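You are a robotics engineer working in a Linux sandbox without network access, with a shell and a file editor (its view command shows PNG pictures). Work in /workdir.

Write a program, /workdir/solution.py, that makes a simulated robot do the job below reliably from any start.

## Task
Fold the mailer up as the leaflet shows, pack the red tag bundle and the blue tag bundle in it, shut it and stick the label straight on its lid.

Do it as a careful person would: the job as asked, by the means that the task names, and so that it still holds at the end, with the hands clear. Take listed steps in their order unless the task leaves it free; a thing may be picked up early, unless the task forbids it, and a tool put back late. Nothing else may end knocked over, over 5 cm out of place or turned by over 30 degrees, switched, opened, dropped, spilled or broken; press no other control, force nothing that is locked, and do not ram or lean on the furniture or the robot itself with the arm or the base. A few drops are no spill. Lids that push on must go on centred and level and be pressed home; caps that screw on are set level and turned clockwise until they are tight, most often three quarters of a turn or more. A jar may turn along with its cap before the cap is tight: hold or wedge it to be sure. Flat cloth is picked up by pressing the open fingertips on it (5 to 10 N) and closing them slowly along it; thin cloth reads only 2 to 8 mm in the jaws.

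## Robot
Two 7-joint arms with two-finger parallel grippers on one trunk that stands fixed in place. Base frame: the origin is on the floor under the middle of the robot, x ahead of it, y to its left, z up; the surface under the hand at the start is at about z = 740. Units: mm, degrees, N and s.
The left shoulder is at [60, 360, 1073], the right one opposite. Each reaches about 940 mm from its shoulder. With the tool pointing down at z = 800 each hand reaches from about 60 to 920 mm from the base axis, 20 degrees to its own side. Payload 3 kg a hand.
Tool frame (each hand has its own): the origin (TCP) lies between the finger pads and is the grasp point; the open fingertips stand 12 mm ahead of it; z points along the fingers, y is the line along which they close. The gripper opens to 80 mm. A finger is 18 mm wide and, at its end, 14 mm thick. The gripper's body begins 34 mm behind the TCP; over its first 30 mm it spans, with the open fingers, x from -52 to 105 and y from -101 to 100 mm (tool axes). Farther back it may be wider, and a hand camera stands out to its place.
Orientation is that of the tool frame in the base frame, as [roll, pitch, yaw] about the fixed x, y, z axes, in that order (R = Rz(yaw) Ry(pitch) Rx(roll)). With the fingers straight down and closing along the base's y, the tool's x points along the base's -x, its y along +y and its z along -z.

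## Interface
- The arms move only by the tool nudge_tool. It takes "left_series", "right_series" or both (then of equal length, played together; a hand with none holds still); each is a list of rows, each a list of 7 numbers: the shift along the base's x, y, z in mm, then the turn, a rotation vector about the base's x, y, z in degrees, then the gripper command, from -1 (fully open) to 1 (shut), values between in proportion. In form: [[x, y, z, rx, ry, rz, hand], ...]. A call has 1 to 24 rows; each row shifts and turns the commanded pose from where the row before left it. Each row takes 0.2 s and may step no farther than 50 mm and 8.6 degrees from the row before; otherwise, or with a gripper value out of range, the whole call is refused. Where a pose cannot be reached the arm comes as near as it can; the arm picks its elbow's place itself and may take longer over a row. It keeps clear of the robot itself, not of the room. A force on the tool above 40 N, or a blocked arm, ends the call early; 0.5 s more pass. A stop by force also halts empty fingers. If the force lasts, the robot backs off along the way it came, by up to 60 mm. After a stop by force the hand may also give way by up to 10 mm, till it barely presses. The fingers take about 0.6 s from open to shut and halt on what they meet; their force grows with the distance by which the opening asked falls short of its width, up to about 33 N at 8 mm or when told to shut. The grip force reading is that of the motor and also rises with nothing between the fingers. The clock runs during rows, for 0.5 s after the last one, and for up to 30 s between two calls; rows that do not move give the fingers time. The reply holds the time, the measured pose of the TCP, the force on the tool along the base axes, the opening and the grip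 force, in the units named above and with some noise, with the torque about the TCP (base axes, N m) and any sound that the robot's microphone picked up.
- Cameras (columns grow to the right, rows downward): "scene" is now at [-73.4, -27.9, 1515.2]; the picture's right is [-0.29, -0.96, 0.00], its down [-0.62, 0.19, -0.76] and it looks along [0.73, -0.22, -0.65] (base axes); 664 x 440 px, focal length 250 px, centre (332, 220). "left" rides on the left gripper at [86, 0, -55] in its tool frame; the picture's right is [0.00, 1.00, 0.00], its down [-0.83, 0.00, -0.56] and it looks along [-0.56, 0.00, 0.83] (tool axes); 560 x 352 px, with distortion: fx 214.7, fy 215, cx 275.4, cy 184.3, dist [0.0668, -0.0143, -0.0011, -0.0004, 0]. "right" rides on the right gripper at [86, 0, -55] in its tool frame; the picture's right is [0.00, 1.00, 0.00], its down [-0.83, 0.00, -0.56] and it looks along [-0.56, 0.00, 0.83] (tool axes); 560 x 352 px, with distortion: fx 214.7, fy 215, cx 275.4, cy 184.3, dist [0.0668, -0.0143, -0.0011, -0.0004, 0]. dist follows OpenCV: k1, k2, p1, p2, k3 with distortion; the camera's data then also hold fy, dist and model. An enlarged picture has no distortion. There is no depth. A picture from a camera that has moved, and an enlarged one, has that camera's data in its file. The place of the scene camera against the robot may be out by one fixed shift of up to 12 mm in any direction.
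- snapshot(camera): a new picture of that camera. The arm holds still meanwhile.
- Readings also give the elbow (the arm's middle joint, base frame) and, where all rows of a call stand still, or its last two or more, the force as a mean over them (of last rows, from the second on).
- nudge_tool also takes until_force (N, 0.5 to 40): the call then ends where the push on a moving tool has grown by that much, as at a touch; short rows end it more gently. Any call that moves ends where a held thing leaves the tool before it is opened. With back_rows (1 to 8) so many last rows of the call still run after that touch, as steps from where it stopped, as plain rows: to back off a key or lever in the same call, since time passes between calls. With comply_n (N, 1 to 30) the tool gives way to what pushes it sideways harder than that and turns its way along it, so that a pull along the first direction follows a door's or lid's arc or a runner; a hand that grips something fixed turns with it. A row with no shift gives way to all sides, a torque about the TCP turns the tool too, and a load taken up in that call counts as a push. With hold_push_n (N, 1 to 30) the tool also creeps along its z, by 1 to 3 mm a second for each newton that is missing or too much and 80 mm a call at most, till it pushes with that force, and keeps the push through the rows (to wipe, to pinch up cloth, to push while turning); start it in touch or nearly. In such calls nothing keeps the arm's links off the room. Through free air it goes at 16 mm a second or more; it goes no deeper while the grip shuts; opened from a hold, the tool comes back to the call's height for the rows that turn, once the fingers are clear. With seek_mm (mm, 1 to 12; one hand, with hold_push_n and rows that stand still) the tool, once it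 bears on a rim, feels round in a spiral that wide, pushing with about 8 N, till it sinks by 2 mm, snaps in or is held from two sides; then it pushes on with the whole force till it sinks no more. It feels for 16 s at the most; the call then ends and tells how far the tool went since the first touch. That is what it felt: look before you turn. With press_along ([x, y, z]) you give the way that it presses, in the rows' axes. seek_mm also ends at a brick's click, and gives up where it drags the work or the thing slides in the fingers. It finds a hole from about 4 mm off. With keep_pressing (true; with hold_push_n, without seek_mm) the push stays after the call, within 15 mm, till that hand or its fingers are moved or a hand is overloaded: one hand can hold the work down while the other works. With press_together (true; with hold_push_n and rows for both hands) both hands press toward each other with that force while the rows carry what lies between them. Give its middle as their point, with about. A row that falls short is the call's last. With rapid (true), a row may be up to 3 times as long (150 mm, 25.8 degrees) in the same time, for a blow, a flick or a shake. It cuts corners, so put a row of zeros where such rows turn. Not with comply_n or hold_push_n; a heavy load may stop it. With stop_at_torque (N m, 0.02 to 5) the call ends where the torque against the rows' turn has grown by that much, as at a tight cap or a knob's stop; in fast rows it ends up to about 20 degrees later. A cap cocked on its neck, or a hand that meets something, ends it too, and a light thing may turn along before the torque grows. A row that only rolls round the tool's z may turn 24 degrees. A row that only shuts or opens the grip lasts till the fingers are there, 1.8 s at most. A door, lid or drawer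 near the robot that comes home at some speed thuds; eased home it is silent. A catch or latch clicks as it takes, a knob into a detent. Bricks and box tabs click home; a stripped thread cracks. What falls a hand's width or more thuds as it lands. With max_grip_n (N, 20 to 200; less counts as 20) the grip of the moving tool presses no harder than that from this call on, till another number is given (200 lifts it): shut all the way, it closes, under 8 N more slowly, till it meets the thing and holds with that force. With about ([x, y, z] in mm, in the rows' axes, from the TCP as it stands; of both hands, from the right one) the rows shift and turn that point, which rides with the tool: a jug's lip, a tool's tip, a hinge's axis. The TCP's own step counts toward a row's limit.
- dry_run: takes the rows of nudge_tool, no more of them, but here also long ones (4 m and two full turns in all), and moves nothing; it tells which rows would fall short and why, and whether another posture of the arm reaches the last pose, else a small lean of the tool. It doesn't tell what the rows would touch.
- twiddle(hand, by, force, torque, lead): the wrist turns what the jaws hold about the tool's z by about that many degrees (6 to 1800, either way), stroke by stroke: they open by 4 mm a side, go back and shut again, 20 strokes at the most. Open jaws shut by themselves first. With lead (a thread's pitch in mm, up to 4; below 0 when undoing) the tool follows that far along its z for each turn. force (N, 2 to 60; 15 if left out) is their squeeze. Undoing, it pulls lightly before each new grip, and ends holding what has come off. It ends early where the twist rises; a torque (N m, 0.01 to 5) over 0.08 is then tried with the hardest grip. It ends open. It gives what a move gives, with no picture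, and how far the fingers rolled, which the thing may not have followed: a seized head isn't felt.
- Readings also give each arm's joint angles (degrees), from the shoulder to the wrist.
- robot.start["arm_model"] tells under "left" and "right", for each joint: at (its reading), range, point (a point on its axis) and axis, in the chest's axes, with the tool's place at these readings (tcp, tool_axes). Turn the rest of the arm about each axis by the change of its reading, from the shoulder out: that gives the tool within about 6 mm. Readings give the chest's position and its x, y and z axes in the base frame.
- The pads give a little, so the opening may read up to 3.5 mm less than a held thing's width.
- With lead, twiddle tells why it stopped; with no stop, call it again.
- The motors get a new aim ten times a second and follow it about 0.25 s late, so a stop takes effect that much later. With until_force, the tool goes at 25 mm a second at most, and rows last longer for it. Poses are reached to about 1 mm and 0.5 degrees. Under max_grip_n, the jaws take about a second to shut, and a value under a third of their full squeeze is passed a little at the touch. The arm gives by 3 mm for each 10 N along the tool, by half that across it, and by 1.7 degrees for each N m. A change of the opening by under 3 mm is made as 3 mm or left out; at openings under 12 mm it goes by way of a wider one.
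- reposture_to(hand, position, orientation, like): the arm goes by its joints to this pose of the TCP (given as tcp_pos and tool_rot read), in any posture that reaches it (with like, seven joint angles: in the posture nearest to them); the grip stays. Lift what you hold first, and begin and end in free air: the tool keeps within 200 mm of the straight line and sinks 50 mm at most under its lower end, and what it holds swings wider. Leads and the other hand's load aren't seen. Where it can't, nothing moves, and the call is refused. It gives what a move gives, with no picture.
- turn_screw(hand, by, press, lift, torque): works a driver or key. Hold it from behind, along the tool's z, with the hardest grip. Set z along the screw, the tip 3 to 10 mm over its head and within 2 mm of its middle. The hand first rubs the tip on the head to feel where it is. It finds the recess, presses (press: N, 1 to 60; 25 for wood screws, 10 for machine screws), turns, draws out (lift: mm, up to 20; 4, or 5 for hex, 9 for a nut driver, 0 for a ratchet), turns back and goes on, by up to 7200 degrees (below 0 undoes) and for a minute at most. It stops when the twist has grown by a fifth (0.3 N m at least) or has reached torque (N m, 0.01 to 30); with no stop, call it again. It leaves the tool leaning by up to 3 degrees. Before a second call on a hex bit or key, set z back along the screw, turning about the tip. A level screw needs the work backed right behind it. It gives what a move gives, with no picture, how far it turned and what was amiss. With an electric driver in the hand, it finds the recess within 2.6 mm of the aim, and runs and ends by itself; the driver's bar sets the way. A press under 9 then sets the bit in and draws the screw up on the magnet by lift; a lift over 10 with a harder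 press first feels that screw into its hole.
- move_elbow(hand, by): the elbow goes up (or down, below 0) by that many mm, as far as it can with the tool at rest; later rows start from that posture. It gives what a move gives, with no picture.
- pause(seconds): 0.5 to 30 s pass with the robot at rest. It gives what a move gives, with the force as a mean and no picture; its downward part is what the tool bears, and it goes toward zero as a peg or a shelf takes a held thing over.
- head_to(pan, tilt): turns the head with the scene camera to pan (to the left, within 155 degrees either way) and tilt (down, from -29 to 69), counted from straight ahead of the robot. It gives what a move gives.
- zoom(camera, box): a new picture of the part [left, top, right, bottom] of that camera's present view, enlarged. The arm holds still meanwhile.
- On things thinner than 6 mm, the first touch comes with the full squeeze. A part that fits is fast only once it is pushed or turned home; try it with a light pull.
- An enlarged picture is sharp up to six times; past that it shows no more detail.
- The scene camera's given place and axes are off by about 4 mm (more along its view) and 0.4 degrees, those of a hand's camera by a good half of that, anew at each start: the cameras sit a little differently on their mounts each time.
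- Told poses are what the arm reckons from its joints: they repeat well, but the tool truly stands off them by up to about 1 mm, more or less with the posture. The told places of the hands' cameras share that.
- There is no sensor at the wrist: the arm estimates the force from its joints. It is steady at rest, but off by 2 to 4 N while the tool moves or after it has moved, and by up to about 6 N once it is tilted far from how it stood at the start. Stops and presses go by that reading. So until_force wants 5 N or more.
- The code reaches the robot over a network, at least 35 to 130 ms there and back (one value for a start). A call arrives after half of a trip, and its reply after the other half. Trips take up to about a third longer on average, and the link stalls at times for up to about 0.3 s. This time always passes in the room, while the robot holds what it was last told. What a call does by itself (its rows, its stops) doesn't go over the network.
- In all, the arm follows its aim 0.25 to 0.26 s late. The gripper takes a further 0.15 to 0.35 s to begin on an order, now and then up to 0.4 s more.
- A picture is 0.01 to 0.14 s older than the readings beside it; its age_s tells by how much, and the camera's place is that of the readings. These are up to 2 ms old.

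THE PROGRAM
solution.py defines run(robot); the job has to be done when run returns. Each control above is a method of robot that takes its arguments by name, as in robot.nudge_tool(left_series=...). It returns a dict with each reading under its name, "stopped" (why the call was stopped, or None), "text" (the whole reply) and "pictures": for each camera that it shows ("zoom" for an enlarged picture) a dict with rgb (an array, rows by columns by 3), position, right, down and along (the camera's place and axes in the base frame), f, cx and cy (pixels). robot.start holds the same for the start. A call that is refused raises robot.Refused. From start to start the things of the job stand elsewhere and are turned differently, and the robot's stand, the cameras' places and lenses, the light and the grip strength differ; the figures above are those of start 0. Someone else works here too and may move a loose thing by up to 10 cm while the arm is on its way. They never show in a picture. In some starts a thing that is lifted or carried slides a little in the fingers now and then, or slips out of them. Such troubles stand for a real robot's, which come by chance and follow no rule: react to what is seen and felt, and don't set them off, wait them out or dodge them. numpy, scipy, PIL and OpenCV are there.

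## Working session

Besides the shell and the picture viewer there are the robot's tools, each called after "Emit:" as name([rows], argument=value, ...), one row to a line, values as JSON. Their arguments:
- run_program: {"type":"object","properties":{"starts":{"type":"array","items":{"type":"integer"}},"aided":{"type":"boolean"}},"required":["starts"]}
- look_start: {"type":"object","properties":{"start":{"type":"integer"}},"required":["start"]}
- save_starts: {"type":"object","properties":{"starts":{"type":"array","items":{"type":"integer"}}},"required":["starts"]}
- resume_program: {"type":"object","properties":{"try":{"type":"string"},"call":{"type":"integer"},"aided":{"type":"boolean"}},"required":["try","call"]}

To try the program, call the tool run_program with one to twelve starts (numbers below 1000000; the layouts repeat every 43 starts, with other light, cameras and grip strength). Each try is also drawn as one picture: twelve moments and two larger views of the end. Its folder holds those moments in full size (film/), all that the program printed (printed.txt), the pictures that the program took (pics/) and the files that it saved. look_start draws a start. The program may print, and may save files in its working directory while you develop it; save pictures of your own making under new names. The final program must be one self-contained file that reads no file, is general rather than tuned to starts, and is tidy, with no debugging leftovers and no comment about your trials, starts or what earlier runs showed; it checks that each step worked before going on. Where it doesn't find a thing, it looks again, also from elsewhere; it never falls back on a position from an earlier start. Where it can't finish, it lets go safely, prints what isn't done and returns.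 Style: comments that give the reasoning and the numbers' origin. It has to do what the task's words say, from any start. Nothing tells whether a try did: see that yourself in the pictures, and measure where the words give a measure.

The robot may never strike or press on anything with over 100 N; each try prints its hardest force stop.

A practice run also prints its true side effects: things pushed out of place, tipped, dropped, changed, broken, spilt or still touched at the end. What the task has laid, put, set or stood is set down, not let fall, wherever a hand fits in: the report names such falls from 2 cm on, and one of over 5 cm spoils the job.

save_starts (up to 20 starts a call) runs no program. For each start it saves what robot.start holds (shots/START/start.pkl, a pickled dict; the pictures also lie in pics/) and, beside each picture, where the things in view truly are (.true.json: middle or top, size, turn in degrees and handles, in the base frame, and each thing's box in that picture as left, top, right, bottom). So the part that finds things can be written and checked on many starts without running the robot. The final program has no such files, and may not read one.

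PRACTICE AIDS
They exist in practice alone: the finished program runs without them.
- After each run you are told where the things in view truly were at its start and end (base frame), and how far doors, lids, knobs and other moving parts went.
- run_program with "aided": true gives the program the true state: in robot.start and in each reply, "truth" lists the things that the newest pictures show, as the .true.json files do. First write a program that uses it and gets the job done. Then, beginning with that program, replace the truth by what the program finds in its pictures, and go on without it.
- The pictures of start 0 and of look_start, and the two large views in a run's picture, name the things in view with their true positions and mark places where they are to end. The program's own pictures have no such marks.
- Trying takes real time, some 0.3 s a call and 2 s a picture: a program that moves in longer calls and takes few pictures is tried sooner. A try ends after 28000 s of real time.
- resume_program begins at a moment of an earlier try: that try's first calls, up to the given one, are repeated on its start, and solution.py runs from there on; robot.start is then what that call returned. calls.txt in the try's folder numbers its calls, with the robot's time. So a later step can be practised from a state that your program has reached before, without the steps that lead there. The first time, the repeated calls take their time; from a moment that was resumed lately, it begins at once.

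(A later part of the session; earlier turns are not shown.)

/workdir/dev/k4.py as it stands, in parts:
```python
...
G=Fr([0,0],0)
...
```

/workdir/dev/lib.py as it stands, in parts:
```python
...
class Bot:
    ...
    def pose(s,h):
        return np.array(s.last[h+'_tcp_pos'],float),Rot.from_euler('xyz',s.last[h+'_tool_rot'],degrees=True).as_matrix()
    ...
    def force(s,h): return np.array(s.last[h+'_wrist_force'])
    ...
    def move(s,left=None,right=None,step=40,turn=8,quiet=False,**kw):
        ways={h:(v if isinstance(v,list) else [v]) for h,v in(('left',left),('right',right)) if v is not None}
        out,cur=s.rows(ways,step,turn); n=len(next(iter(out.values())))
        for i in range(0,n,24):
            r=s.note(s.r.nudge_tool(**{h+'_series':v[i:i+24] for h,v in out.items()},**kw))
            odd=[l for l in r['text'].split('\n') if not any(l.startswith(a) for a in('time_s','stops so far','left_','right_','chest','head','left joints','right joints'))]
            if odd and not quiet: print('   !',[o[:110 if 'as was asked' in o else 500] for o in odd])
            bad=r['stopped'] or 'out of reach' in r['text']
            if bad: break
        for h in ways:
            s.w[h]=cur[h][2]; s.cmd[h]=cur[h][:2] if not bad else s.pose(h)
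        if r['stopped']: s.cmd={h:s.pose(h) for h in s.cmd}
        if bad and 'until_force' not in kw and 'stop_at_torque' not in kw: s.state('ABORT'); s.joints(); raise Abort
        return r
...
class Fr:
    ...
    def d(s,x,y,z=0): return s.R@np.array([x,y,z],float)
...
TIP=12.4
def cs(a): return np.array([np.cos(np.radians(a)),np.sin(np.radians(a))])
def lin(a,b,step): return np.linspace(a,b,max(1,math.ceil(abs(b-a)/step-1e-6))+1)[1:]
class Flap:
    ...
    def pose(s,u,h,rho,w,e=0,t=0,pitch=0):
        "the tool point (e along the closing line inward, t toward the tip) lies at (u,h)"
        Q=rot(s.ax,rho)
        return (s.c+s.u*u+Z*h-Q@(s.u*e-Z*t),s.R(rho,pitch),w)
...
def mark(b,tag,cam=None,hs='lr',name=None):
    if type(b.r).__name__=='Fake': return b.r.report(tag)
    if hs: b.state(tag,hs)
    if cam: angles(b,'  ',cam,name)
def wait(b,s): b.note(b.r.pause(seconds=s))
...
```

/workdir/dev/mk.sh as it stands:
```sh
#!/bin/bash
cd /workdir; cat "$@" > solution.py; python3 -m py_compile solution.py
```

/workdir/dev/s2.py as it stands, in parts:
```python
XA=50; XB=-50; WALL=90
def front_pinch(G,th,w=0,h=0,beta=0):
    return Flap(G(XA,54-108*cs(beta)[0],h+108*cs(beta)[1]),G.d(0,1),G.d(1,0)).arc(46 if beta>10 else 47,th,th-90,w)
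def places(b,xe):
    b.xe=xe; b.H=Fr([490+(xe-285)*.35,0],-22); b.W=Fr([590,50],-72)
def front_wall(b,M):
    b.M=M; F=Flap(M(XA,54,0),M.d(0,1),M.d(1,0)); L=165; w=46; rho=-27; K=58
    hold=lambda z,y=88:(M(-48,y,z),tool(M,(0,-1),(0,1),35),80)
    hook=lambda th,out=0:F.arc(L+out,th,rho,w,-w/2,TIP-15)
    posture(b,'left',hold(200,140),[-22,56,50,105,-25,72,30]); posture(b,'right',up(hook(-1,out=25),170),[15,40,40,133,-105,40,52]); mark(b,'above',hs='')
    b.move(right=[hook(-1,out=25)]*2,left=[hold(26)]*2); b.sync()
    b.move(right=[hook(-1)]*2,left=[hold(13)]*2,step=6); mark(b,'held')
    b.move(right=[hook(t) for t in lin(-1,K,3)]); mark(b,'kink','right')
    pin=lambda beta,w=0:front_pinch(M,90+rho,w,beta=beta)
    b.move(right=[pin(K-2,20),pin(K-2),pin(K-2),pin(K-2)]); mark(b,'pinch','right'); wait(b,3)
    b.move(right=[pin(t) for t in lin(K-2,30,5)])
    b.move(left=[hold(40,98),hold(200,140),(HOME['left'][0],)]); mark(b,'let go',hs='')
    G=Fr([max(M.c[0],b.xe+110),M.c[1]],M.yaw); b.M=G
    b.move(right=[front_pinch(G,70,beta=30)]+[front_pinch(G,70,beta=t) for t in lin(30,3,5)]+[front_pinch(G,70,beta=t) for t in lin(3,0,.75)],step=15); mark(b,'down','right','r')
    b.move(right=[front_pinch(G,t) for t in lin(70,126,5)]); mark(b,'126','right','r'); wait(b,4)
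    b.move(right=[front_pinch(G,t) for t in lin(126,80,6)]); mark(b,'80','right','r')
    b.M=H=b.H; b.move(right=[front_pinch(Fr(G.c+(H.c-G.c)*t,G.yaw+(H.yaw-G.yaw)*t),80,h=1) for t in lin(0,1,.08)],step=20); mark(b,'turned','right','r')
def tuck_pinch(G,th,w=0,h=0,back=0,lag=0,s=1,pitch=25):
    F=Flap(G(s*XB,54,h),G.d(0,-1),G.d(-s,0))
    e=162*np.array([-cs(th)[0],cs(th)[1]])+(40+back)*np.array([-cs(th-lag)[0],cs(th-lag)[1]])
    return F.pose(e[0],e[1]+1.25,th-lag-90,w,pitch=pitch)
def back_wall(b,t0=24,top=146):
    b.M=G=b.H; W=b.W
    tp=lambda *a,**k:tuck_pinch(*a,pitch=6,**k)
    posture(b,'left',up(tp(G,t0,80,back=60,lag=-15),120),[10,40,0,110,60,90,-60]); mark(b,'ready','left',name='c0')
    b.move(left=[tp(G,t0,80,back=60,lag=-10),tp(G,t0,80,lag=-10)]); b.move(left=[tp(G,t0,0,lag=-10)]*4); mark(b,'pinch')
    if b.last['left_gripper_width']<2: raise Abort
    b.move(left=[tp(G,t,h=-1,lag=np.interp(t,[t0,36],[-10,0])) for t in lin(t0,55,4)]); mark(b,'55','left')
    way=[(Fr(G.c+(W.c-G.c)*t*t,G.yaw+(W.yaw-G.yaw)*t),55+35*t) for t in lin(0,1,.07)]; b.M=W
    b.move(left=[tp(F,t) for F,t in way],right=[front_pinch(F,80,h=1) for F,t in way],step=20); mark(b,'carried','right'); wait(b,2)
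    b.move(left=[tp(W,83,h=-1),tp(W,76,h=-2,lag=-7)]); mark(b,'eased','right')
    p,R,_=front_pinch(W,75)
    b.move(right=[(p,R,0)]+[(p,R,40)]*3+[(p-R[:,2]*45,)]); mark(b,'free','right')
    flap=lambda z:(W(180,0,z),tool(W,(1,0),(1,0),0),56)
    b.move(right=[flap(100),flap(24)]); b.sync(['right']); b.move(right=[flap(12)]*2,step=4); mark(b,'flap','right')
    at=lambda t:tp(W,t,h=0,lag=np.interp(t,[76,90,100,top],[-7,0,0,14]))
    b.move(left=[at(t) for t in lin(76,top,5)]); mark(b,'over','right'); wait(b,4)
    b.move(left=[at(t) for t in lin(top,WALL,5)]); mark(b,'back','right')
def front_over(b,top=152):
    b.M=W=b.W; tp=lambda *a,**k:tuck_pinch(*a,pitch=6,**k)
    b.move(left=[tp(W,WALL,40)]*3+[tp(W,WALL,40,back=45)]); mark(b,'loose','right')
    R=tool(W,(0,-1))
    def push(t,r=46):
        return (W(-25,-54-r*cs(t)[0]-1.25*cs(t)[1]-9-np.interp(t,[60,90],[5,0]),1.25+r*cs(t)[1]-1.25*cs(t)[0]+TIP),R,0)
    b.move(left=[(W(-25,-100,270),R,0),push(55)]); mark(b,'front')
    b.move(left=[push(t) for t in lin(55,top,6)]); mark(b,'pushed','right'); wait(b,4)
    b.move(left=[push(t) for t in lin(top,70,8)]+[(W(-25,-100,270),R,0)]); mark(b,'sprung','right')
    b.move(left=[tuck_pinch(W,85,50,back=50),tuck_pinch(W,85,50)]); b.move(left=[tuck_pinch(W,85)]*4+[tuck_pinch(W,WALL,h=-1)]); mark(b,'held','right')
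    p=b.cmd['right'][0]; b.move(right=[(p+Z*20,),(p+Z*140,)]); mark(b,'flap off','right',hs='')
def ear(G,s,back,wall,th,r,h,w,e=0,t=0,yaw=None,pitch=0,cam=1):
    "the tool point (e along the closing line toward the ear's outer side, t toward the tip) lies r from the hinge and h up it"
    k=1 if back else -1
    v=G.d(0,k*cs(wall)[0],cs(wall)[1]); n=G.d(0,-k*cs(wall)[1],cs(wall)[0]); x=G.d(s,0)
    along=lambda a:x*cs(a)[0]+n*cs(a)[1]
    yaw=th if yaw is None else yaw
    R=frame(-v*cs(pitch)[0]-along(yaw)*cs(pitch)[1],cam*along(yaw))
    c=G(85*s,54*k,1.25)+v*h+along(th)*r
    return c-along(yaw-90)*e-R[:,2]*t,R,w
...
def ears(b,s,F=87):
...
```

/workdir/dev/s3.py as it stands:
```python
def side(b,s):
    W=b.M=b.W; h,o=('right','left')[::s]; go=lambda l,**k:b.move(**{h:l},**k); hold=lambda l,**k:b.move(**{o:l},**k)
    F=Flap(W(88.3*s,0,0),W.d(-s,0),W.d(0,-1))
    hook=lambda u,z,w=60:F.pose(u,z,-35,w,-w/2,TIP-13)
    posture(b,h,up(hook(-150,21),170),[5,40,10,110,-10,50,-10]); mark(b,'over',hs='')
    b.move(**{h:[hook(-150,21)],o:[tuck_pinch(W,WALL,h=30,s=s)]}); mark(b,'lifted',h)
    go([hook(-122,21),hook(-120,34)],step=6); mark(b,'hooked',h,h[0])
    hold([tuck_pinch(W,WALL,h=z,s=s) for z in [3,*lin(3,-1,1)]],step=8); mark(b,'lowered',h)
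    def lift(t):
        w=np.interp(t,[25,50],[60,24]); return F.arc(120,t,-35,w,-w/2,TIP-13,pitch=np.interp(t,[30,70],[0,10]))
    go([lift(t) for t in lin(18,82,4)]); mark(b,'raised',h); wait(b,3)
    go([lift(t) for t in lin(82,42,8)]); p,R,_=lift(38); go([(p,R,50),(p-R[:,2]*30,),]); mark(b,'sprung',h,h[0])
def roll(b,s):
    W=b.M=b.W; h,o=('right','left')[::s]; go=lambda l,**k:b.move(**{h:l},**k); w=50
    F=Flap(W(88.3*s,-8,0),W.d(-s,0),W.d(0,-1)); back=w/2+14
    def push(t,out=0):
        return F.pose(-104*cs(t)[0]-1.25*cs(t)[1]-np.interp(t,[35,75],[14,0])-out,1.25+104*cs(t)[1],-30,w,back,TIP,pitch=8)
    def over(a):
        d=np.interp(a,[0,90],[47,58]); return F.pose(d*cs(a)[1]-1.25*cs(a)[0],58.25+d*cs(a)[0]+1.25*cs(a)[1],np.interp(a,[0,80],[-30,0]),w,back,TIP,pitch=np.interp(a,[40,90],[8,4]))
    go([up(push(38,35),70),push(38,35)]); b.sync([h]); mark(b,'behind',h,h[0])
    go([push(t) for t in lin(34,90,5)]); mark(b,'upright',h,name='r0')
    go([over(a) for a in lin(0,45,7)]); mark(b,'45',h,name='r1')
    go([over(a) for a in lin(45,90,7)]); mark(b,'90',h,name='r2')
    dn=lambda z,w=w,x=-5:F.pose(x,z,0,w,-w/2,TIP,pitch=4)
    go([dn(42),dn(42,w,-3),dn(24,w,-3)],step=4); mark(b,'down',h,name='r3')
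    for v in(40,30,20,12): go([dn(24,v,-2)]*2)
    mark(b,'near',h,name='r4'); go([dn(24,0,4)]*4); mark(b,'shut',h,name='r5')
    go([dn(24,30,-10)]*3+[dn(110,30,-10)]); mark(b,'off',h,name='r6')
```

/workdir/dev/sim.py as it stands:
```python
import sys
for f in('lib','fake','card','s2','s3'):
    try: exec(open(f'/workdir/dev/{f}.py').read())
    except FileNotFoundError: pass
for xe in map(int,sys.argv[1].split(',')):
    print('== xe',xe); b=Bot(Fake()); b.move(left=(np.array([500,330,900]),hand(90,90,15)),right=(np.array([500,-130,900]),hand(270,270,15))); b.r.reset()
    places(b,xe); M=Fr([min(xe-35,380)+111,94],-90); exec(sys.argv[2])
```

Emit:
resume_program(try="064_start9", call=115, aided=true)

```text
start 9: the program ran to its end; ended at 225 s after 13 calls; force stops 0; side effects: order box flap is still touched; picture: runs/066_start9/film.png
truly, at the start (base frame, mm): mailer middle [561.0, -145.0, 741.0], turned -88.0 degrees; red tag bundle middle [630.0, 182.0, 748.0], turned -117.0 degrees; mailer inside top [565.0, -145.0, 743.0], turned -88.0 degrees; blue tag bundle middle [755.0, 134.0, 748.0], turned -159.0 degrees; label middle [728.0, -439.0, 815.0], turned -119.0 degrees; mailer right back ear middle [646.0, -251.0, 741.0], turned to 0.0 degrees (shut 90.0, open 0.0); mailer right wall top middle [566.0, -294.0, 741.0], turned to 0.0 degrees (shut 90.0, open 0.0); mailer right inner wall middle [567.0, -326.0, 741.0], turned to 0.0 degrees (shut 90.0, open 0.0); mailer right outer wall middle [565.0, -262.0, 741.0], turned to -0.0 degrees (shut 90.0, open 0.0); mailer right lid wing middle [728.0, -238.0, 741.0], turned to 0.0 degrees (shut 90.0, open 0.0); mailer right front ear middle [483.0, -257.0, 741.0], turned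 to -0.0 degrees (shut 90.0, open 0.0); mailer back wall middle [644.0, -143.0, 741.0], turned to -0.0 degrees (shut 90.0, open 0.0); label feeder middle [764.0, -458.0, 777.0], turned -119.0 degrees; mailer lid middle [724.0, -140.0, 741.0], turned to -0.0 degrees (shut 90.0, open 0.0); mailer left inner wall middle [555.0, 35.0, 741.0], turned to 0.0 degrees (shut 90.0, open 0.0); mailer front wall middle [479.0, -148.0, 741.0], turned to 0.0 degrees (shut 90.0, open 0.0)
truly, at the end (base frame, mm): mailer middle [566.0, 32.0, 745.0], turned -72.0 degrees; red tag bundle middle [491.0, 378.0, 748.0], turned 90.0 degrees; mailer inside top [570.0, 34.0, 747.0], turned -72.0 degrees; blue tag bundle middle [490.0, 488.0, 748.0], turned 90.0 degrees; label middle [728.0, -439.0, 815.0], turned -119.0 degrees; mailer right inner wall middle [596.0, -60.0, 814.0], turned to 70.9 degrees (shut 90.0, open 0.0); mailer tuck flap middle [646.0, 67.0, 929.0], turned to 5.8 degrees (shut 90.0, open 0.0); mailer right back ear middle [629.0, -36.0, 782.0], turned to 87.2 degrees (shut 90.0, open 0.0); mailer right lid wing middle [669.0, -32.0, 857.0], turned to -1.0 degrees (shut 90.0, open 0.0); mailer right wall top middle [604.0, -84.0, 799.0], turned to 30.1 degrees (shut 90.0, open 0.0); mailer right outer wall middle [599.0, -67.0, 773.0], turned to 51.7 degrees (shut 90.0, open 0.0); mailer right front ear middle [555.0, -64.0, 782.0], turned to 77.1 degrees (shut 90.0, open 0.0); mailer lid middle [639.0, 61.0, 852.0], turned to 6.9 degrees (shut 90.0, open 0.0); mailer left lid wing middle [609.0, 154.0, 848.0], turned to 0.1 degrees (shut 90.0, open 0.0); mailer back wall middle [625.0, 53.0, 773.0], turned to 74.3 degrees (shut 90.0, open 0.0); mailer front wall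 middle [506.0, 14.0, 772.0], turned to 71.5 degrees (shut 90.0, open 0.0)
truly, parts that move: mailer right back ear turns from 90 (shut) to 0 (open) degrees: 0 at the start, -1.1 to 150.8 on the way, 87.2 at the end; mailer right wall top turns from 90 (shut) to 0 (open) degrees: 0 at the start, -0.1 to 61.9 on the way, 30.1 at the end; mailer right inner wall turns from 90 (shut) to 0 (open) degrees: 0 at the start, 0 to 120.2 on the way, 70.9 at the end; mailer right outer wall turns from 90 (shut) to 0 (open) degrees: -0 at the start, -0.9 to 91 on the way, 51.7 at the end; mailer right lid wing turns from 90 (shut) to 0 (open) degrees: 0 at the start, -1 to 0 on the way, -1 at the end; mailer right front ear turns from 90 (shut) to 0 (open) degrees: -0 at the start, -0.4 to 133.5 on the way, 77.1 at the end; mailer back wall turns from 90 (shut) to 0 (open) degrees: -0 at the start, -0 to 87.6 on the way, 74.3 at the end; mailer lid turns from 90 (shut) to 0 (open) degrees: -0 at the start, -0 to 7.4 on the way, 6.9 at the end
jam l -49.3,60.4,203.8 e0.0,0.0,0.0 F2.5,1.0,2.5 w2.8 g40 | r 81.7,-8.4,37.4 e0.0,0.0,0.0 F-1.3,0.7,2.0 w28.9 g32
   BW=84 FW=69 L=2.3 RBE=90 RFE=89 RIW=114 ROW=90 RWT=38 TF=2.1 @583,41,743 y-71 t1
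down0 r 83.5,-8.2,35.8 e1.7,0.2,1.4 F0.2,0.5,5.5 w23.0 g36
   BW=84 FW=69 L=2.3 RBE=90 RFE=90 RIW=119 ROW=90 RWT=40 TF=2.1 @583,43,742 y-71 t1
down1 r 83.4,-7.7,34.3 e1.7,0.6,2.9 F0.4,1.5,6.2 w20.8 g33
   BW=84 FW=70 L=2.3 RBE=90 RFE=90 RIW=118 ROW=90 RWT=44 TF=2.0 @583,44,742 y-71 t0
down2 r 85.5,-7.0,33.0 e3.8,1.4,4.6 F1.4,-0.9,11.9 w15.1 g30
   BW=84 FW=70 L=2.2 RBE=90 RFE=90 RIW=120 ROW=90 RWT=49 TF=1.7 @583,45,741 y-71 t0
down3 r 85.7,-6.9,32.9 e3.9,1.5,7.5 F3.4,-4.5,17.4 w14.6 g28
   BW=84 FW=70 L=2.2 RBE=90 RFE=90 RIW=120 ROW=90 RWT=50 TF=1.7 @583,45,741 y-71 t0
down4 r 85.9,-6.9,32.7 e4.2,1.5,10.3 F4.7,-4.6,22.8 w14.3 g27
   BW=84 FW=71 L=2.2 RBE=90 RFE=90 RIW=120 ROW=90 RWT=51 TF=1.7 @583,45,741 y-71 t0
off r 83.9,-7.7,101.0 e2.2,0.6,-1.4 F0.1,1.5,0.6 w28.6 g0
   BW=74 FW=72 L=6.9 RBE=87 RFE=77 RIW=71 RLW=-1.0 ROW=52 RWT=30 TF=5.8 @566,32,745 y-72 t2
```

```bash
cd /workdir; cat > dev/r.py <<'E'
def run(robot):
    b=Bot(robot); places(b,437); W=b.M=b.W; s=1; b.w['right']=50; mark(b,'start','right','r')
    F=Flap(W(88.3*s,-8,0),W.d(-s,0),W.d(0,-1)); go=lambda l,**k:b.move(right=l,**k)
    dn=lambda z,w,x=-2:F.pose(x,z,0,w,-w/2,TIP,pitch=0)
    go([dn(22,44),dn(20,38),dn(18,38)],step=3); mark(b,'18','right','r')
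    for z in(16,14,12,10):
        go([dn(z,38)]*2); mark(b,'z%d'%z,'right','r',name='d%d'%z)
        if b.force('right')[2]>9: break
    for w in(30,22,14):
        go([dn(z,w)]*3); mark(b,'w%d'%w,'right','r')
    go([dn(z,0,-2+4.6)]*4); mark(b,'shut','right','r',name='e0')
    go([dn(z+3,30,-10)]*3+[dn(110,30,-10)]); mark(b,'off','right','r',name='e1')
E
dev/mk.sh dev/lib.py dev/s2.py dev/s3.py dev/r.py
```

```text
(no output)
```

Emit:
resume_program(try="064_start9", call=108, aided=true)

```text
start 9: the program ran to its end; ended at 220 s after 15 calls; force stops 0; side effects: order box flap is still touched; picture: runs/067_start9/film.png
truly, at the start (base frame, mm): mailer middle [561.0, -145.0, 741.0], turned -88.0 degrees; red tag bundle middle [630.0, 182.0, 748.0], turned -117.0 degrees; mailer inside top [565.0, -145.0, 743.0], turned -88.0 degrees; blue tag bundle middle [755.0, 134.0, 748.0], turned -159.0 degrees; label middle [728.0, -439.0, 815.0], turned -119.0 degrees; mailer right back ear middle [646.0, -251.0, 741.0], turned to 0.0 degrees (shut 90.0, open 0.0); mailer right wall top middle [566.0, -294.0, 741.0], turned to 0.0 degrees (shut 90.0, open 0.0); mailer right inner wall middle [567.0, -326.0, 741.0], turned to 0.0 degrees (shut 90.0, open 0.0); mailer right outer wall middle [565.0, -262.0, 741.0], turned to -0.0 degrees (shut 90.0, open 0.0); mailer right lid wing middle [728.0, -238.0, 741.0], turned to 0.0 degrees (shut 90.0, open 0.0); mailer right front ear middle [483.0, -257.0, 741.0], turned to -0.0 degrees (shut 90.0, open 0.0); mailer back wall middle [644.0, -143.0, 741.0], turned to -0.0 degrees (shut 90.0, open 0.0); label feeder middle [764.0, -458.0, 777.0], turned -119.0 degrees; mailer lid middle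 [724.0, -140.0, 741.0], turned to -0.0 degrees (shut 90.0, open 0.0); mailer left inner wall middle [555.0, 35.0, 741.0], turned to 0.0 degrees (shut 90.0, open 0.0); mailer front wall middle [479.0, -148.0, 741.0], turned to 0.0 degrees (shut 90.0, open 0.0)
truly, at the end (base frame, mm): mailer middle [569.0, 32.0, 746.0], turned -72.0 degrees; red tag bundle middle [491.0, 378.0, 748.0], turned 90.0 degrees; mailer inside top [573.0, 34.0, 747.0], turned -72.0 degrees; blue tag bundle middle [490.0, 488.0, 748.0], turned 90.0 degrees; label middle [728.0, -439.0, 815.0], turned -119.0 degrees; mailer tuck flap middle [647.0, 67.0, 929.0], turned to 3.8 degrees (shut 90.0, open 0.0); mailer right inner wall middle [599.0, -60.0, 816.0], turned to 69.5 degrees (shut 90.0, open 0.0); mailer right lid wing middle [672.0, -31.0, 857.0], turned to -0.8 degrees (shut 90.0, open 0.0); mailer right wall top middle [607.0, -83.0, 800.0], turned to 29.2 degrees (shut 90.0, open 0.0); mailer right back ear middle [633.0, -35.0, 783.0], turned to 87.2 degrees (shut 90.0, open 0.0); mailer right outer wall middle [602.0, -67.0, 773.0], turned to 51.6 degrees (shut 90.0, open 0.0); mailer lid middle [641.0, 61.0, 852.0], turned to 11.6 degrees (shut 90.0, open 0.0); mailer right front ear middle [557.0, -65.0, 784.0], turned to 77.1 degrees (shut 90.0, open 0.0); mailer left lid wing middle [611.0, 154.0, 848.0], turned to 0.1 degrees (shut 90.0, open 0.0); mailer back wall middle [628.0, 53.0, 773.0], turned to 72.0 degrees (shut 90.0, open 0.0); mailer front wall middle [508.0, 14.0, 772.0], turned to 69.7 degrees (shut 90.0, open 0.0)
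truly, parts that move: mailer right back ear turns from 90 (shut) to 0 (open) degrees: 0 at the start, -1.1 to 150.8 on the way, 87.2 at the end; mailer right wall top turns from 90 (shut) to 0 (open) degrees: 0 at the start, -0.1 to 61.9 on the way, 29.2 at the end; mailer right inner wall turns from 90 (shut) to 0 (open) degrees: 0 at the start, 0 to 120.3 on the way, 69.5 at the end; mailer right outer wall turns from 90 (shut) to 0 (open) degrees: -0 at the start, -0.9 to 91 on the way, 51.6 at the end; mailer right lid wing turns from 90 (shut) to 0 (open) degrees: 0 at the start, -0.8 to 0 on the way, -0.8 at the end; mailer right front ear turns from 90 (shut) to 0 (open) degrees: -0 at the start, -0.4 to 133.5 on the way, 77.1 at the end; mailer back wall turns from 90 (shut) to 0 (open) degrees: -0 at the start, -0 to 87.6 on the way, 72 at the end; mailer lid turns from 90 (shut) to 0 (open) degrees: -0 at the start, -0 to 11.6 on the way, 11.6 at the end
start r 65.8,-8.2,36.8 e0.0,0.0,0.0 F3.6,0.1,3.1 w50.8 g3
   BW=85 FW=68 L=1.6 RBE=89 RFE=92 RIW=83 ROW=89 RWT=44 TF=1.0 @583,48,742 y-72 t0
18 r 70.9,-7.1,35.0 e-0.4,0.9,4.6 F2.7,-2.4,9.5 w40.1 g14
   BW=85 FW=68 L=1.8 RBE=89 RFE=89 RIW=111 ROW=89 RWT=30 TF=1.1 @584,48,741 y-72 t0
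z16 r 70.9,-7.0,34.8 e-0.4,1.0,6.4 F3.5,-3.4,13.0 w40.0 g14
   BW=85 FW=68 L=1.8 RBE=89 RFE=89 RIW=111 ROW=89 RWT=30 TF=1.0 @584,48,742 y-72 t0
w30 r 72.7,-6.7,33.0 e-2.6,1.3,4.6 F-0.7,-0.4,9.1 w37.1 g37
   BW=85 FW=68 L=1.8 RBE=90 RFE=89 RIW=115 ROW=90 RWT=30 TF=1.0 @584,47,742 y-72 t0
w22 r 77.0,-6.2,32.5 e-2.3,1.8,4.1 F-0.4,-0.8,8.3 w31.4 g33
   BW=85 FW=69 L=1.8 RBE=90 RFE=90 RIW=115 ROW=90 RWT=35 TF=1.1 @584,46,741 y-71 t0
w14 r 78.3,-6.4,32.6 e-5.0,1.6,4.2 F-6.0,0.5,6.6 w29.3 g32
   BW=85 FW=69 L=1.8 RBE=90 RFE=90 RIW=115 ROW=90 RWT=38 TF=1.2 @584,46,741 y-71 t0
shut r 83.5,-6.5,32.6 e-2.2,1.5,4.2 F0.7,0.9,9.1 w19.4 g36
   BW=85 FW=69 L=1.8 RBE=90 RFE=90 RIW=120 ROW=90 RWT=44 TF=1.3 @584,45,741 y-71 t0
off r 83.4,-8.1,122.3 e0.1,-0.1,-0.1 F0.6,-0.1,0.9 w20.5 g0
   BW=72 FW=70 L=12 RBE=87 RFE=77 RIW=70 RLW=-0.8 ROW=52 RWT=29 TF=3.8 @569,32,746 y-72 t3
```

```bash
cd /workdir; python3 - <<'E'
s=open('dev/s2.py').read()
a=s.index("    b.move(right=[front_pinch(G,t) for t in lin(70,126,5)])"); z=s.index("def tuck_pinch")
s=s[:a]+'''    b.move(right=[front_pinch(G,t) for t in lin(70,126,5)]); mark(b,'126','right','r')
    front_over(b,G)
def front_over(b,G,top=152):
    b.M=G; F=Flap(G(XA,-54,0),G.d(0,1),G.d(1,0))
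    def tip(t,rho,w,r=47-TIP):
        return F.pose(-r*cs(t)[0]-1.25*cs(t)[1],1.25+r*cs(t)[1]-1.25*cs(t)[0],rho,w,-w/2,TIP)
    b.move(right=[front_pinch(G,126,8),tip(126,33,10),tip(127,28,14),tip(128,20,20),tip(130,12,26),tip(132,4,30)]); mark(b,'tip','right','r')
    b.move(right=[tip(t,0,30) for t in lin(132,top,3)]); mark(b,'top','right','r'); wait(b,4)
    b.move(right=[tip(t,0,30) for t in lin(top,84,6)]+[front_pinch(G,86,30)]); mark(b,'sprung','right','r')
    b.move(right=[front_pinch(G,86)]*4); mark(b,'pinch','right','r')
    b.M=H=b.H; b.move(right=[front_pinch(Fr(G.c+(H.c-G.c)*t,G.yaw+(H.yaw-G.yaw)*t),86,h=1) for t in lin(0,1,.08)],step=20); mark(b,'turned','right','r')
'''+s[z:]
a=s.index("def front_over(b,top"); z=s.index("def ear(")
s=s[:a]+'''    b.move(left=[tp(W,WALL,30)]*3+[holder(W,1,30)]); mark(b,'loose','right')
    b.move(left=[holder(W,1)]*4+[holder(W,1,h=-1)]); mark(b,'held','right')
    b.move(right=[flap(30),flap(150)]); mark(b,'flap off','right',hs='')
def holder(G,s,w=0,h=0): return tuck_pinch(G,90.5,w,h,lag=-3.5,s=s)
'''+s[z:]
s=s.replace("front_pinch(F,80,h=1)","front_pinch(F,86,h=1)").replace("front_pinch(W,75)","front_pinch(W,86)").replace("t0=24,top=146","t0=24,top=149")
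open('dev/s2.py','w').write(s)
s=open('dev/s3.py').read()
s=s.replace("tuck_pinch(W,WALL,h=30,s=s)","holder(W,s,h=30)").replace("tuck_pinch(W,WALL,h=z,s=s)","holder(W,s,h=z)")
open('dev/s3.py','w').write(s)
open('dev/r.py','w').write("""def run(robot):
    b=Bot(robot); places(b,437)
    front_over(b,Fr([547,92],-90))
""")
E
dev/mk.sh dev/lib.py dev/s2.py dev/s3.py dev/r.py; grep -n "G=Fr" dev/s2.py; head -12 runs/062_start9/printed.txt | cut -c1-120
```

```text
18:    G=Fr([max(M.c[0],b.xe+110),M.c[1]],M.yaw); b.M=G
  @496,93,742 y-90 t0
held l -48.1,88.7,17.7 e-0.1,0.7,4.7 F-1.1,-2.1,9.6 w79.6 g0 | r 49.6,-88.6,5.9 e-0.4,0.7,-0.6 F0.2,0.5,-0.9 w45.8 g0
kink l -47.7,89.5,18.3 e0.3,1.5,5.3 F0.3,-2.4,9.0 w79.6 g0 | r 49.8,-11.6,148.8 e-0.2,0.2,-0.5 F1.7,-0.8,-0.5 w45.8 g1
   BW=55 FW=5.2 L=1.2 @521,92,787 y-90 t56
pinch l -47.7,89.5,18.1 e0.3,1.5,5.1 F0.4,-2.7,9.5 w79.6 g0 | r 49.6,-27.2,131.2 e-0.4,0.1,-0.6 F1.8,0.8,0.0 w2.8 g40
   BW=54 FW=7.8 L=0.9 @520,92,786 y-90 t55
down r 49.5,-69.7,45.6 e-0.5,0.4,0.2 F1.8,-0.4,2.0 w2.8 g40
   BW=25 FW=68 @548,92,742 y-90 t1
126 r 49.4,-26.3,39.3 e-0.6,0.1,0.0 F-0.2,-0.8,3.0 w2.8 g40
   BW=24 FW=126 @547,92,742 y-90 t0
80 r 49.2,-61.9,47.6 e-0.8,0.3,0.1 F-0.4,0.3,1.0 w2.8 g40
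   BW=24 FW=80 @547,92,742 y-90 t0
```

Emit:
resume_program(try="062_start9", call=36, aided=true)

```text
start 9: the program ran to its end; ended at 102 s after 11 calls; force stops 0; side effects: order box front is still touched; picture: runs/068_start9/film.png
truly, at the start (base frame, mm): mailer middle [561.0, -145.0, 741.0], turned -88.0 degrees; red tag bundle middle [630.0, 182.0, 748.0], turned -117.0 degrees; mailer inside top [565.0, -145.0, 743.0], turned -88.0 degrees; blue tag bundle middle [755.0, 134.0, 748.0], turned -159.0 degrees; label middle [728.0, -439.0, 815.0], turned -119.0 degrees; mailer right back ear middle [646.0, -251.0, 741.0], turned to 0.0 degrees (shut 90.0, open 0.0); mailer right wall top middle [566.0, -294.0, 741.0], turned to 0.0 degrees (shut 90.0, open 0.0); mailer right inner wall middle [567.0, -326.0, 741.0], turned to 0.0 degrees (shut 90.0, open 0.0); mailer right outer wall middle [565.0, -262.0, 741.0], turned to -0.0 degrees (shut 90.0, open 0.0); mailer right lid wing middle [728.0, -238.0, 741.0], turned to 0.0 degrees (shut 90.0, open 0.0); mailer right front ear middle [483.0, -257.0, 741.0], turned to -0.0 degrees (shut 90.0, open 0.0); mailer back wall middle [644.0, -143.0, 741.0], turned to -0.0 degrees (shut 90.0, open 0.0); label feeder middle [764.0, -458.0, 777.0], turned -119.0 degrees; mailer lid middle [724.0, -140.0, 741.0], turned to -0.0 degrees (shut 90.0, open 0.0); mailer left inner wall middle [555.0, 35.0, 741.0], turned to 0.0 degrees (shut 90.0, open 0.0); mailer front wall middle [479.0, -148.0, 741.0], turned to 0.0 degrees (shut 90.0, open 0.0)
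truly, at the end (base frame, mm): mailer middle [547.0, 6.0, 742.0], turned -22.0 degrees; red tag bundle middle [491.0, 378.0, 748.0], turned 90.0 degrees; mailer inside top [549.0, 9.0, 743.0], turned -22.0 degrees; blue tag bundle middle [490.0, 488.0, 748.0], turned 90.0 degrees; label middle [728.0, -439.0, 815.0], turned -119.0 degrees; mailer front wall middle [526.0, -47.0, 770.0], turned to 83.3 degrees (shut 90.0, open 0.0); mailer right front ear middle [626.0, -88.0, 768.0], turned to 0.0 degrees (shut 90.0, open 0.0); mailer right outer wall middle [656.0, -38.0, 742.0], turned to 0.1 degrees (shut 90.0, open 0.0); mailer back wall middle [577.0, 80.0, 752.0], turned to 22.0 degrees (shut 90.0, open 0.0); mailer left front ear middle [425.0, -6.0, 768.0], turned to 0.0 degrees (shut 90.0, open 0.0); mailer right inner wall middle [714.0, -62.0, 742.0], turned to 0.0 degrees (shut 90.0, open 0.0); mailer right back ear middle [677.0, 38.0, 752.0], turned to 0.0 degrees (shut 90.0, open 0.0); mailer left outer wall middle [439.0, 50.0, 742.0], turned to -0.0 degrees (shut 90.0, open 0.0); mailer left wall top middle [409.0, 62.0, 742.0], turned to 0.0 degrees (shut 90.0, open 0.0); mailer left back ear middle [476.0, 120.0, 752.0], turned to -0.1 degrees (shut 90.0, open 0.0); mailer lid middle [606.0, 150.0, 782.0], turned to -0.7 degrees (shut 90.0, open 0.0)
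truly, parts that move: mailer right back ear turns from 90 (shut) to 0 (open) degrees: 0 at the start, 0 to 0 on the way, 0 at the end; mailer right wall top turns from 90 (shut) to 0 (open) degrees: 0 at the start, 0 to 0.1 on the way, 0.1 at the end; mailer right inner wall turns from 90 (shut) to 0 (open) degrees: 0 at the start, 0 to 0 on the way, 0 at the end; mailer right outer wall turns from 90 (shut) to 0 (open) degrees: -0 at the start, -0 to 0.5 on the way, 0.1 at the end; mailer right lid wing turns from 90 (shut) to 0 (open) degrees: 0 at the start, 0 to 0 on the way, 0 at the end; mailer right front ear turns from 90 (shut) to 0 (open) degrees: -0 at the start, -0 to -0 on the way, 0 at the end; mailer back wall turns from 90 (shut) to 0 (open) degrees: -0 at the start, -0 to 54.7 on the way, 22 at the end; mailer lid turns from 90 (shut) to 0 (open) degrees: -0 at the start, -0.7 to 1.2 on the way, -0.7 at the end
tip r 50.1,-15.4,39.1 e0.1,0.5,-0.0 F2.0,1.0,0.7 w29.9 g0
   BW=23 FW=63 @587,91,744 y-87 t3
top r 50.6,-8.9,31.1 e0.6,0.1,0.1 F1.4,0.5,1.6 w29.9 g0
   BW=23 FW=63 @591,91,743 y-86 t1
sprung r 50.5,-56.7,47.7 e0.5,0.6,-0.4 F0.6,0.2,0.3 w29.9 g0
   BW=23 FW=54 @581,89,742 y-88 t0
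pinch r 49.9,-54.7,52.7 e-0.1,2.6,4.6 F1.8,2.1,10.9 w6.4 g40
   BW=23 FW=59 @573,88,742 y-90 t0
turned r 47.6,-53.9,58.5 e-2.4,3.4,9.4 F-6.7,-0.0,22.5 w2.5 g40
   BW=22 FW=83 @547,6,742 y-22 t0
```

```bash
cd /workdir; python3 - <<'E'
s=open('dev/s2.py').read()
a=s.index("    front_over(b,G)\n"); z=s.index("def tuck_pinch")
s=s[:a]+'''    b.move(right=[front_pinch(G,t) for t in lin(126,80,6)]); mark(b,'80','right','r')
    b.M=H=b.H; b.move(right=[front_pinch(Fr(G.c+(H.c-G.c)*t,G.yaw+(H.yaw-G.yaw)*t),80,h=1) for t in lin(0,1,.08)],step=20); mark(b,'turned','right','r')
def front_over(b,G,top=152):
    b.M=G
    def tip(t,x=-20,w=30,r=42):
        return Flap(G(x,-54,0),G.d(0,1),G.d(1,0)).pose(-r*cs(t)[0]-1.25*cs(t)[1],1.25+r*cs(t)[1]-1.25*cs(t)[0],0,w,-w/2,TIP)
    b.move(right=[front_pinch(G,75)]+[front_pinch(G,75,30)]*3+[tip(62,XA),tip(62)]); mark(b,'tip','right')
    b.move(right=[tip(t) for t in [*lin(62,125,6),*lin(125,top,3)]]); mark(b,'top','right'); wait(b,4)
    b.move(right=[tip(t) for t in lin(top,72,7)]+[front_pinch(G,86,30)]); mark(b,'sprung','right')
    b.move(right=[front_pinch(G,86)]*4); mark(b,'pinch','right')
'''+s[z:]
s=s.replace("    if b.last['left_gripper_width']<2: raise Abort\n","    if b.last['left_gripper_width']<2: raise Abort\n    front_over(b,G)\n")
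open('dev/s2.py','w').write(s)
open('dev/r.py','w').write("""def run(robot):
    b=Bot(robot); places(b,437)
    back_wall(b); ears(b,1); side(b,1); roll(b,1)
""")
s=open('dev/s3.py').read()
a=s.index("    for v in(40,30,20,12)")
s=s[:a]+'''    go([dn(20,38,-2)]*2+[dn(18,26,-2)]*2); mark(b,'26',h,h[0],name='r4')
    if b.last[h+'_gripper_width']>30: raise Abort
    go([dn(18,14,-2)]*2); mark(b,'14',h,h[0]); go([dn(18,0,3)]*4); mark(b,'shut',h,name='r5')
    for z in(15,12): go([dn(z,0,3)]*2); mark(b,'z',h,h[0])
    go([dn(16,30,-10)]*3+[dn(90,30,-10)]); mark(b,'off',h,name='r6')
'''
open('dev/s3.py','w').write(s)
s=open('dev/lib.py').read()
s=s.replace("        if bad and 'until_force'","        if bad and 'until_force'")
open('dev/lib.py','w').write(s)
E
python3 dev/sim.py 285,485 "front_wall(b,M); back_wall(b)"; dev/mk.sh dev/lib.py dev/s2.py dev/s3.py dev/r.py
```

```text
== xe 285
above      gap   52 hand/hand     L  26@4 R  24@4 low 193 wall 132 e0
carried    gap   30 hand/flange   L  38@4 R  33@8 low 132 wall  79 e0
eased      gap   49 hand/flange   L  58@8 R  39@8 low 132 wall 135 e0
back       gap  133 cam/flange    L  20@8 R  44@8 low  95 wall  95 e0
== xe 485
kink       gap   60 wrist/hand    L  37@2 R  41@8 low  72 wall 135 e0
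tip        gap  171 finger/hand   L  63@4 R  34@8 low 113 wall  16 e0
carried    gap   30 hand/flange   L  48@8 R  43@8 low 132 wall  42 e0
eased      gap   49 hand/flange   L  59@8 R  44@8 low 132 wall 100 e0
over       gap  133 cam/flange    L  19@8 R  43@2 low  95 wall  63 e0
back       gap  133 cam/flange    L  19@8 R  43@2 low  95 wall  63 e0
```

Emit:
resume_program(try="062_start9", call=41, aided=true)

```text
start 9: the program ran to its end; ended at 226 s after 77 calls; force stops 1, the hardest at 40 N; side effects: order box right front ear is still touched; order box flap is still touched; picture: runs/069_start9/film.png
truly, at the start (base frame, mm): mailer middle [561.0, -145.0, 741.0], turned -88.0 degrees; red tag bundle middle [630.0, 182.0, 748.0], turned -117.0 degrees; mailer inside top [565.0, -145.0, 743.0], turned -88.0 degrees; blue tag bundle middle [755.0, 134.0, 748.0], turned -159.0 degrees; label middle [728.0, -439.0, 815.0], turned -119.0 degrees; mailer right back ear middle [646.0, -251.0, 741.0], turned to 0.0 degrees (shut 90.0, open 0.0); mailer right wall top middle [566.0, -294.0, 741.0], turned to 0.0 degrees (shut 90.0, open 0.0); mailer right inner wall middle [567.0, -326.0, 741.0], turned to 0.0 degrees (shut 90.0, open 0.0); mailer right outer wall middle [565.0, -262.0, 741.0], turned to -0.0 degrees (shut 90.0, open 0.0); mailer right lid wing middle [728.0, -238.0, 741.0], turned to 0.0 degrees (shut 90.0, open 0.0); mailer right front ear middle [483.0, -257.0, 741.0], turned to -0.0 degrees (shut 90.0, open 0.0); mailer back wall middle [644.0, -143.0, 741.0], turned to -0.0 degrees (shut 90.0, open 0.0); label feeder middle [764.0, -458.0, 777.0], turned -119.0 degrees; mailer lid middle [724.0, -140.0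, 741.0], turned to -0.0 degrees (shut 90.0, open 0.0); mailer left inner wall middle [555.0, 35.0, 741.0], turned to 0.0 degrees (shut 90.0, open 0.0); mailer front wall middle [479.0, -148.0, 741.0], turned to 0.0 degrees (shut 90.0, open 0.0)
truly, at the end (base frame, mm): mailer middle [594.0, 51.0, 742.0], turned -72.0 degrees; red tag bundle middle [491.0, 378.0, 748.0], turned 90.0 degrees; mailer inside top [598.0, 52.0, 743.0], turned -72.0 degrees; blue tag bundle middle [490.0, 488.0, 748.0], turned 90.0 degrees; mailer right front ear middle [591.0, -48.0, 769.0], turned to 68.9 degrees (shut 90.0, open 0.0); mailer tuck flap middle [637.0, 65.0, 928.0], turned to -0.3 degrees (shut 90.0, open 0.0); mailer right back ear middle [651.0, -26.0, 769.0], turned to 74.4 degrees (shut 90.0, open 0.0); mailer right outer wall middle [630.0, -60.0, 742.0], turned to 0.0 degrees (shut 90.0, open 0.0); mailer right lid wing middle [672.0, -27.0, 852.0], turned to -1.3 degrees (shut 90.0, open 0.0); mailer front wall middle [542.0, 35.0, 770.0], turned to 88.7 degrees (shut 90.0, open 0.0); mailer back wall middle [645.0, 68.0, 770.0], turned to 90.3 degrees (shut 90.0, open 0.0); mailer right wall top middle [639.0, -91.0, 742.0], turned to 0.8 degrees (shut 90.0, open 0.0); mailer lid middle [642.0, 67.0, 851.0], turned to 3.6 degrees (shut 90.0, open 0.0); mailer left lid wing middle [612.0, 160.0, 851.0], turned to 0.1 degrees (shut 90.0, open 0.0); mailer right inner wall middle [649.0, -120.0, 743.0], turned to 1.0 degrees (shut 90.0, open 0.0); mailer left front ear middle [507.0, 137.0, 769.0], turned to -5.9 degrees (shut 90.0, open 0.0)
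truly, parts that move: mailer right back ear turns from 90 (shut) to 0 (open) degrees: 0 at the start, -8.8 to 131.3 on the way, 74.4 at the end; mailer right wall top turns from 90 (shut) to 0 (open) degrees: 0 at the start, 0 to 0.8 on the way, 0.8 at the end; mailer right inner wall turns from 90 (shut) to 0 (open) degrees: 0 at the start, 0 to 1 on the way, 1 at the end; mailer right outer wall turns from 90 (shut) to 0 (open) degrees: -0 at the start, -1.4 to 1.1 on the way, 0 at the end; mailer right lid wing turns from 90 (shut) to 0 (open) degrees: 0 at the start, -1.3 to 0 on the way, -1.3 at the end; mailer right front ear turns from 90 (shut) to 0 (open) degrees: -0 at the start, -19 to 133.3 on the way, 68.9 at the end; mailer back wall turns from 90 (shut) to 0 (open) degrees: -0 at the start, -0 to 92.6 on the way, 90.3 at the end; mailer lid turns from 90 (shut) to 0 (open) degrees: -0 at the start, -0.2 to 14.8 on the way, 3.6 at the end
g40 | r 90.0,-20.0,111.8 e0.2,-0.7,0.5 F1.0,-1.9,0.1 w29.8 g0
   BW=88 FW=85 LBE=-1.1 L=4.5 RBE=74 RFE=77 RLW=-1.3 @590,50,742 y-72 t0
lifted l -49.7,49.2,233.9 e0.3,-0.6,0.8 F-0.2,0.2,-0.3 w2.8 g40 | r 213.4,0.1,36.9 e-0.0,0.1,-0.8 F-1.2,0.9,1.6 w59.8 g0
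   BW=77 FW=85 LBE=-1.1 L=1.8 RBE=74 RFE=77 RLW=-1.3 TF=-1.9 @602,54,757 y-72 t16
hooked r 183.2,0.4,50.4 e-0.2,0.4,-0.3 F0.2,0.6,-0.2 w59.8 g0
   BW=80 FW=84 LBE=-1.1 L=1.8 RBE=74 RFE=77 RIW=1.0 RLW=-1.3 ROW=1.1 RWT=0.8 TF=-3.7 @606,58,758 y-72 t16
lowered l -49.9,49.2,203.9 e0.1,-0.6,1.8 F-1.8,1.4,3.3 w2.8 g40 | r 183.6,0.3,50.4 e0.2,0.3,-0.3 F0.4,0.3,-0.2 w59.8 g0
   BW=92 FW=84 LBE=-1.1 L=4.2 RBE=74 RFE=77 RIW=1.0 RLW=-1.3 RWT=0.8 TF=-3.0 @601,55,742 y-72 t0
raised l -49.9,49.1,203.6 e0.1,-0.7,1.5 F-0.6,2.0,3.2 w2.8 g40 | r 95.0,-0.1,126.3 e0.2,-0.1,-0.2 F0.6,2.0,0.9 w23.8 g0
   BW=93 FW=84 LBE=-1.1 L=4.2 RBE=74 RFE=77 RIW=1.0 RLW=-1.3 RWT=0.8 TF=-2.9 @601,55,742 y-72 t0
sprung r 183.1,-0.4,110.7 e0.3,0.6,-0.3 F0.7,2.0,0.4 w49.8 g0
   BW=93 FW=84 LBE=-1.1 L=4.1 RBE=74 RFE=77 RIW=1.0 RLW=-1.3 RWT=0.8 TF=-3.0 @601,54,742 y-72 t0
behind r 259.1,-8.0,56.1 e0.0,0.0,0.0 F-0.2,-0.5,2.1 w49.8 g0
   BW=93 FW=84 LBE=-1.1 L=4.0 RBE=74 RFE=77 RIW=1.0 RLW=-1.3 RWT=0.8 TF=-2.8 @601,54,742 y-72 t0
upright l -49.8,48.9,202.9 e0.2,-0.9,0.8 F0.2,0.6,2.9 w2.8 g40 | r 129.9,-7.6,96.5 e0.4,0.4,0.0 F3.0,1.8,-0.2 w49.8 g0
   BW=93 FW=84 LBE=-1.1 L=3.8 RBE=74 RFE=77 RIW=1.0 RLW=-1.3 RWT=0.8 TF=-2.7 @601,54,742 y-72 t0
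45 l -49.8,48.9,202.9 e0.2,-0.9,0.8 F-0.1,1.1,2.2 w2.8 g40 | r 93.2,-7.7,99.6 e0.3,0.3,0.1 F1.3,1.1,0.6 w49.8 g0
   BW=93 FW=84 LBE=-1.1 L=3.8 RBE=74 RFE=77 RIW=1.0 RLW=-1.3 RWT=0.8 TF=-2.7 @601,54,742 y-72 t0
90 l -49.9,48.9,202.8 e0.1,-0.9,0.7 F-0.0,0.6,2.9 w2.8 g40 | r 70.0,-7.9,71.1 e0.7,0.1,-0.8 F0.5,-1.0,1.1 w49.8 g0
   BW=93 FW=84 LBE=-1.1 L=3.8 RBE=74 RFE=77 RIW=1.0 RLW=-1.3 RWT=0.8 TF=-2.6 @601,54,742 y-72 t0
down l -49.9,48.6,202.9 e0.1,-1.2,0.8 F0.2,0.0,2.3 w2.8 g40 | r 67.6,-0.8,57.8 e1.3,7.2,21.4 F6.2,0.7,39.1 w50.5 g2
   BW=91 FW=93 LFE=-5.9 L=3.7 RBE=74 RFE=77 RIW=1.0 RLW=-1.3 RWT=0.8 TF=-1.4 @596,52,742 y-72 t0
   ! ['stopped in row 2 (right hand): the force on the tool passed its limit at 40 N (the readings are from after the stop); the commanded pose is now the measured one']
ABORT l -49.1,49.4,203.2 e0.0,0.0,0.0 F0.6,0.8,2.1 w2.8 g40 | r 68.5,-0.6,56.8 e0.0,0.0,0.0 F0.5,-0.5,2.2 w59.2 g2
 l q[20, 15, 3, 124, 39, 26, -84] el[210, 301, 1357] r q[28, 39, 5, 107, -11, 30, 22] el[289, -232, 1267]
```

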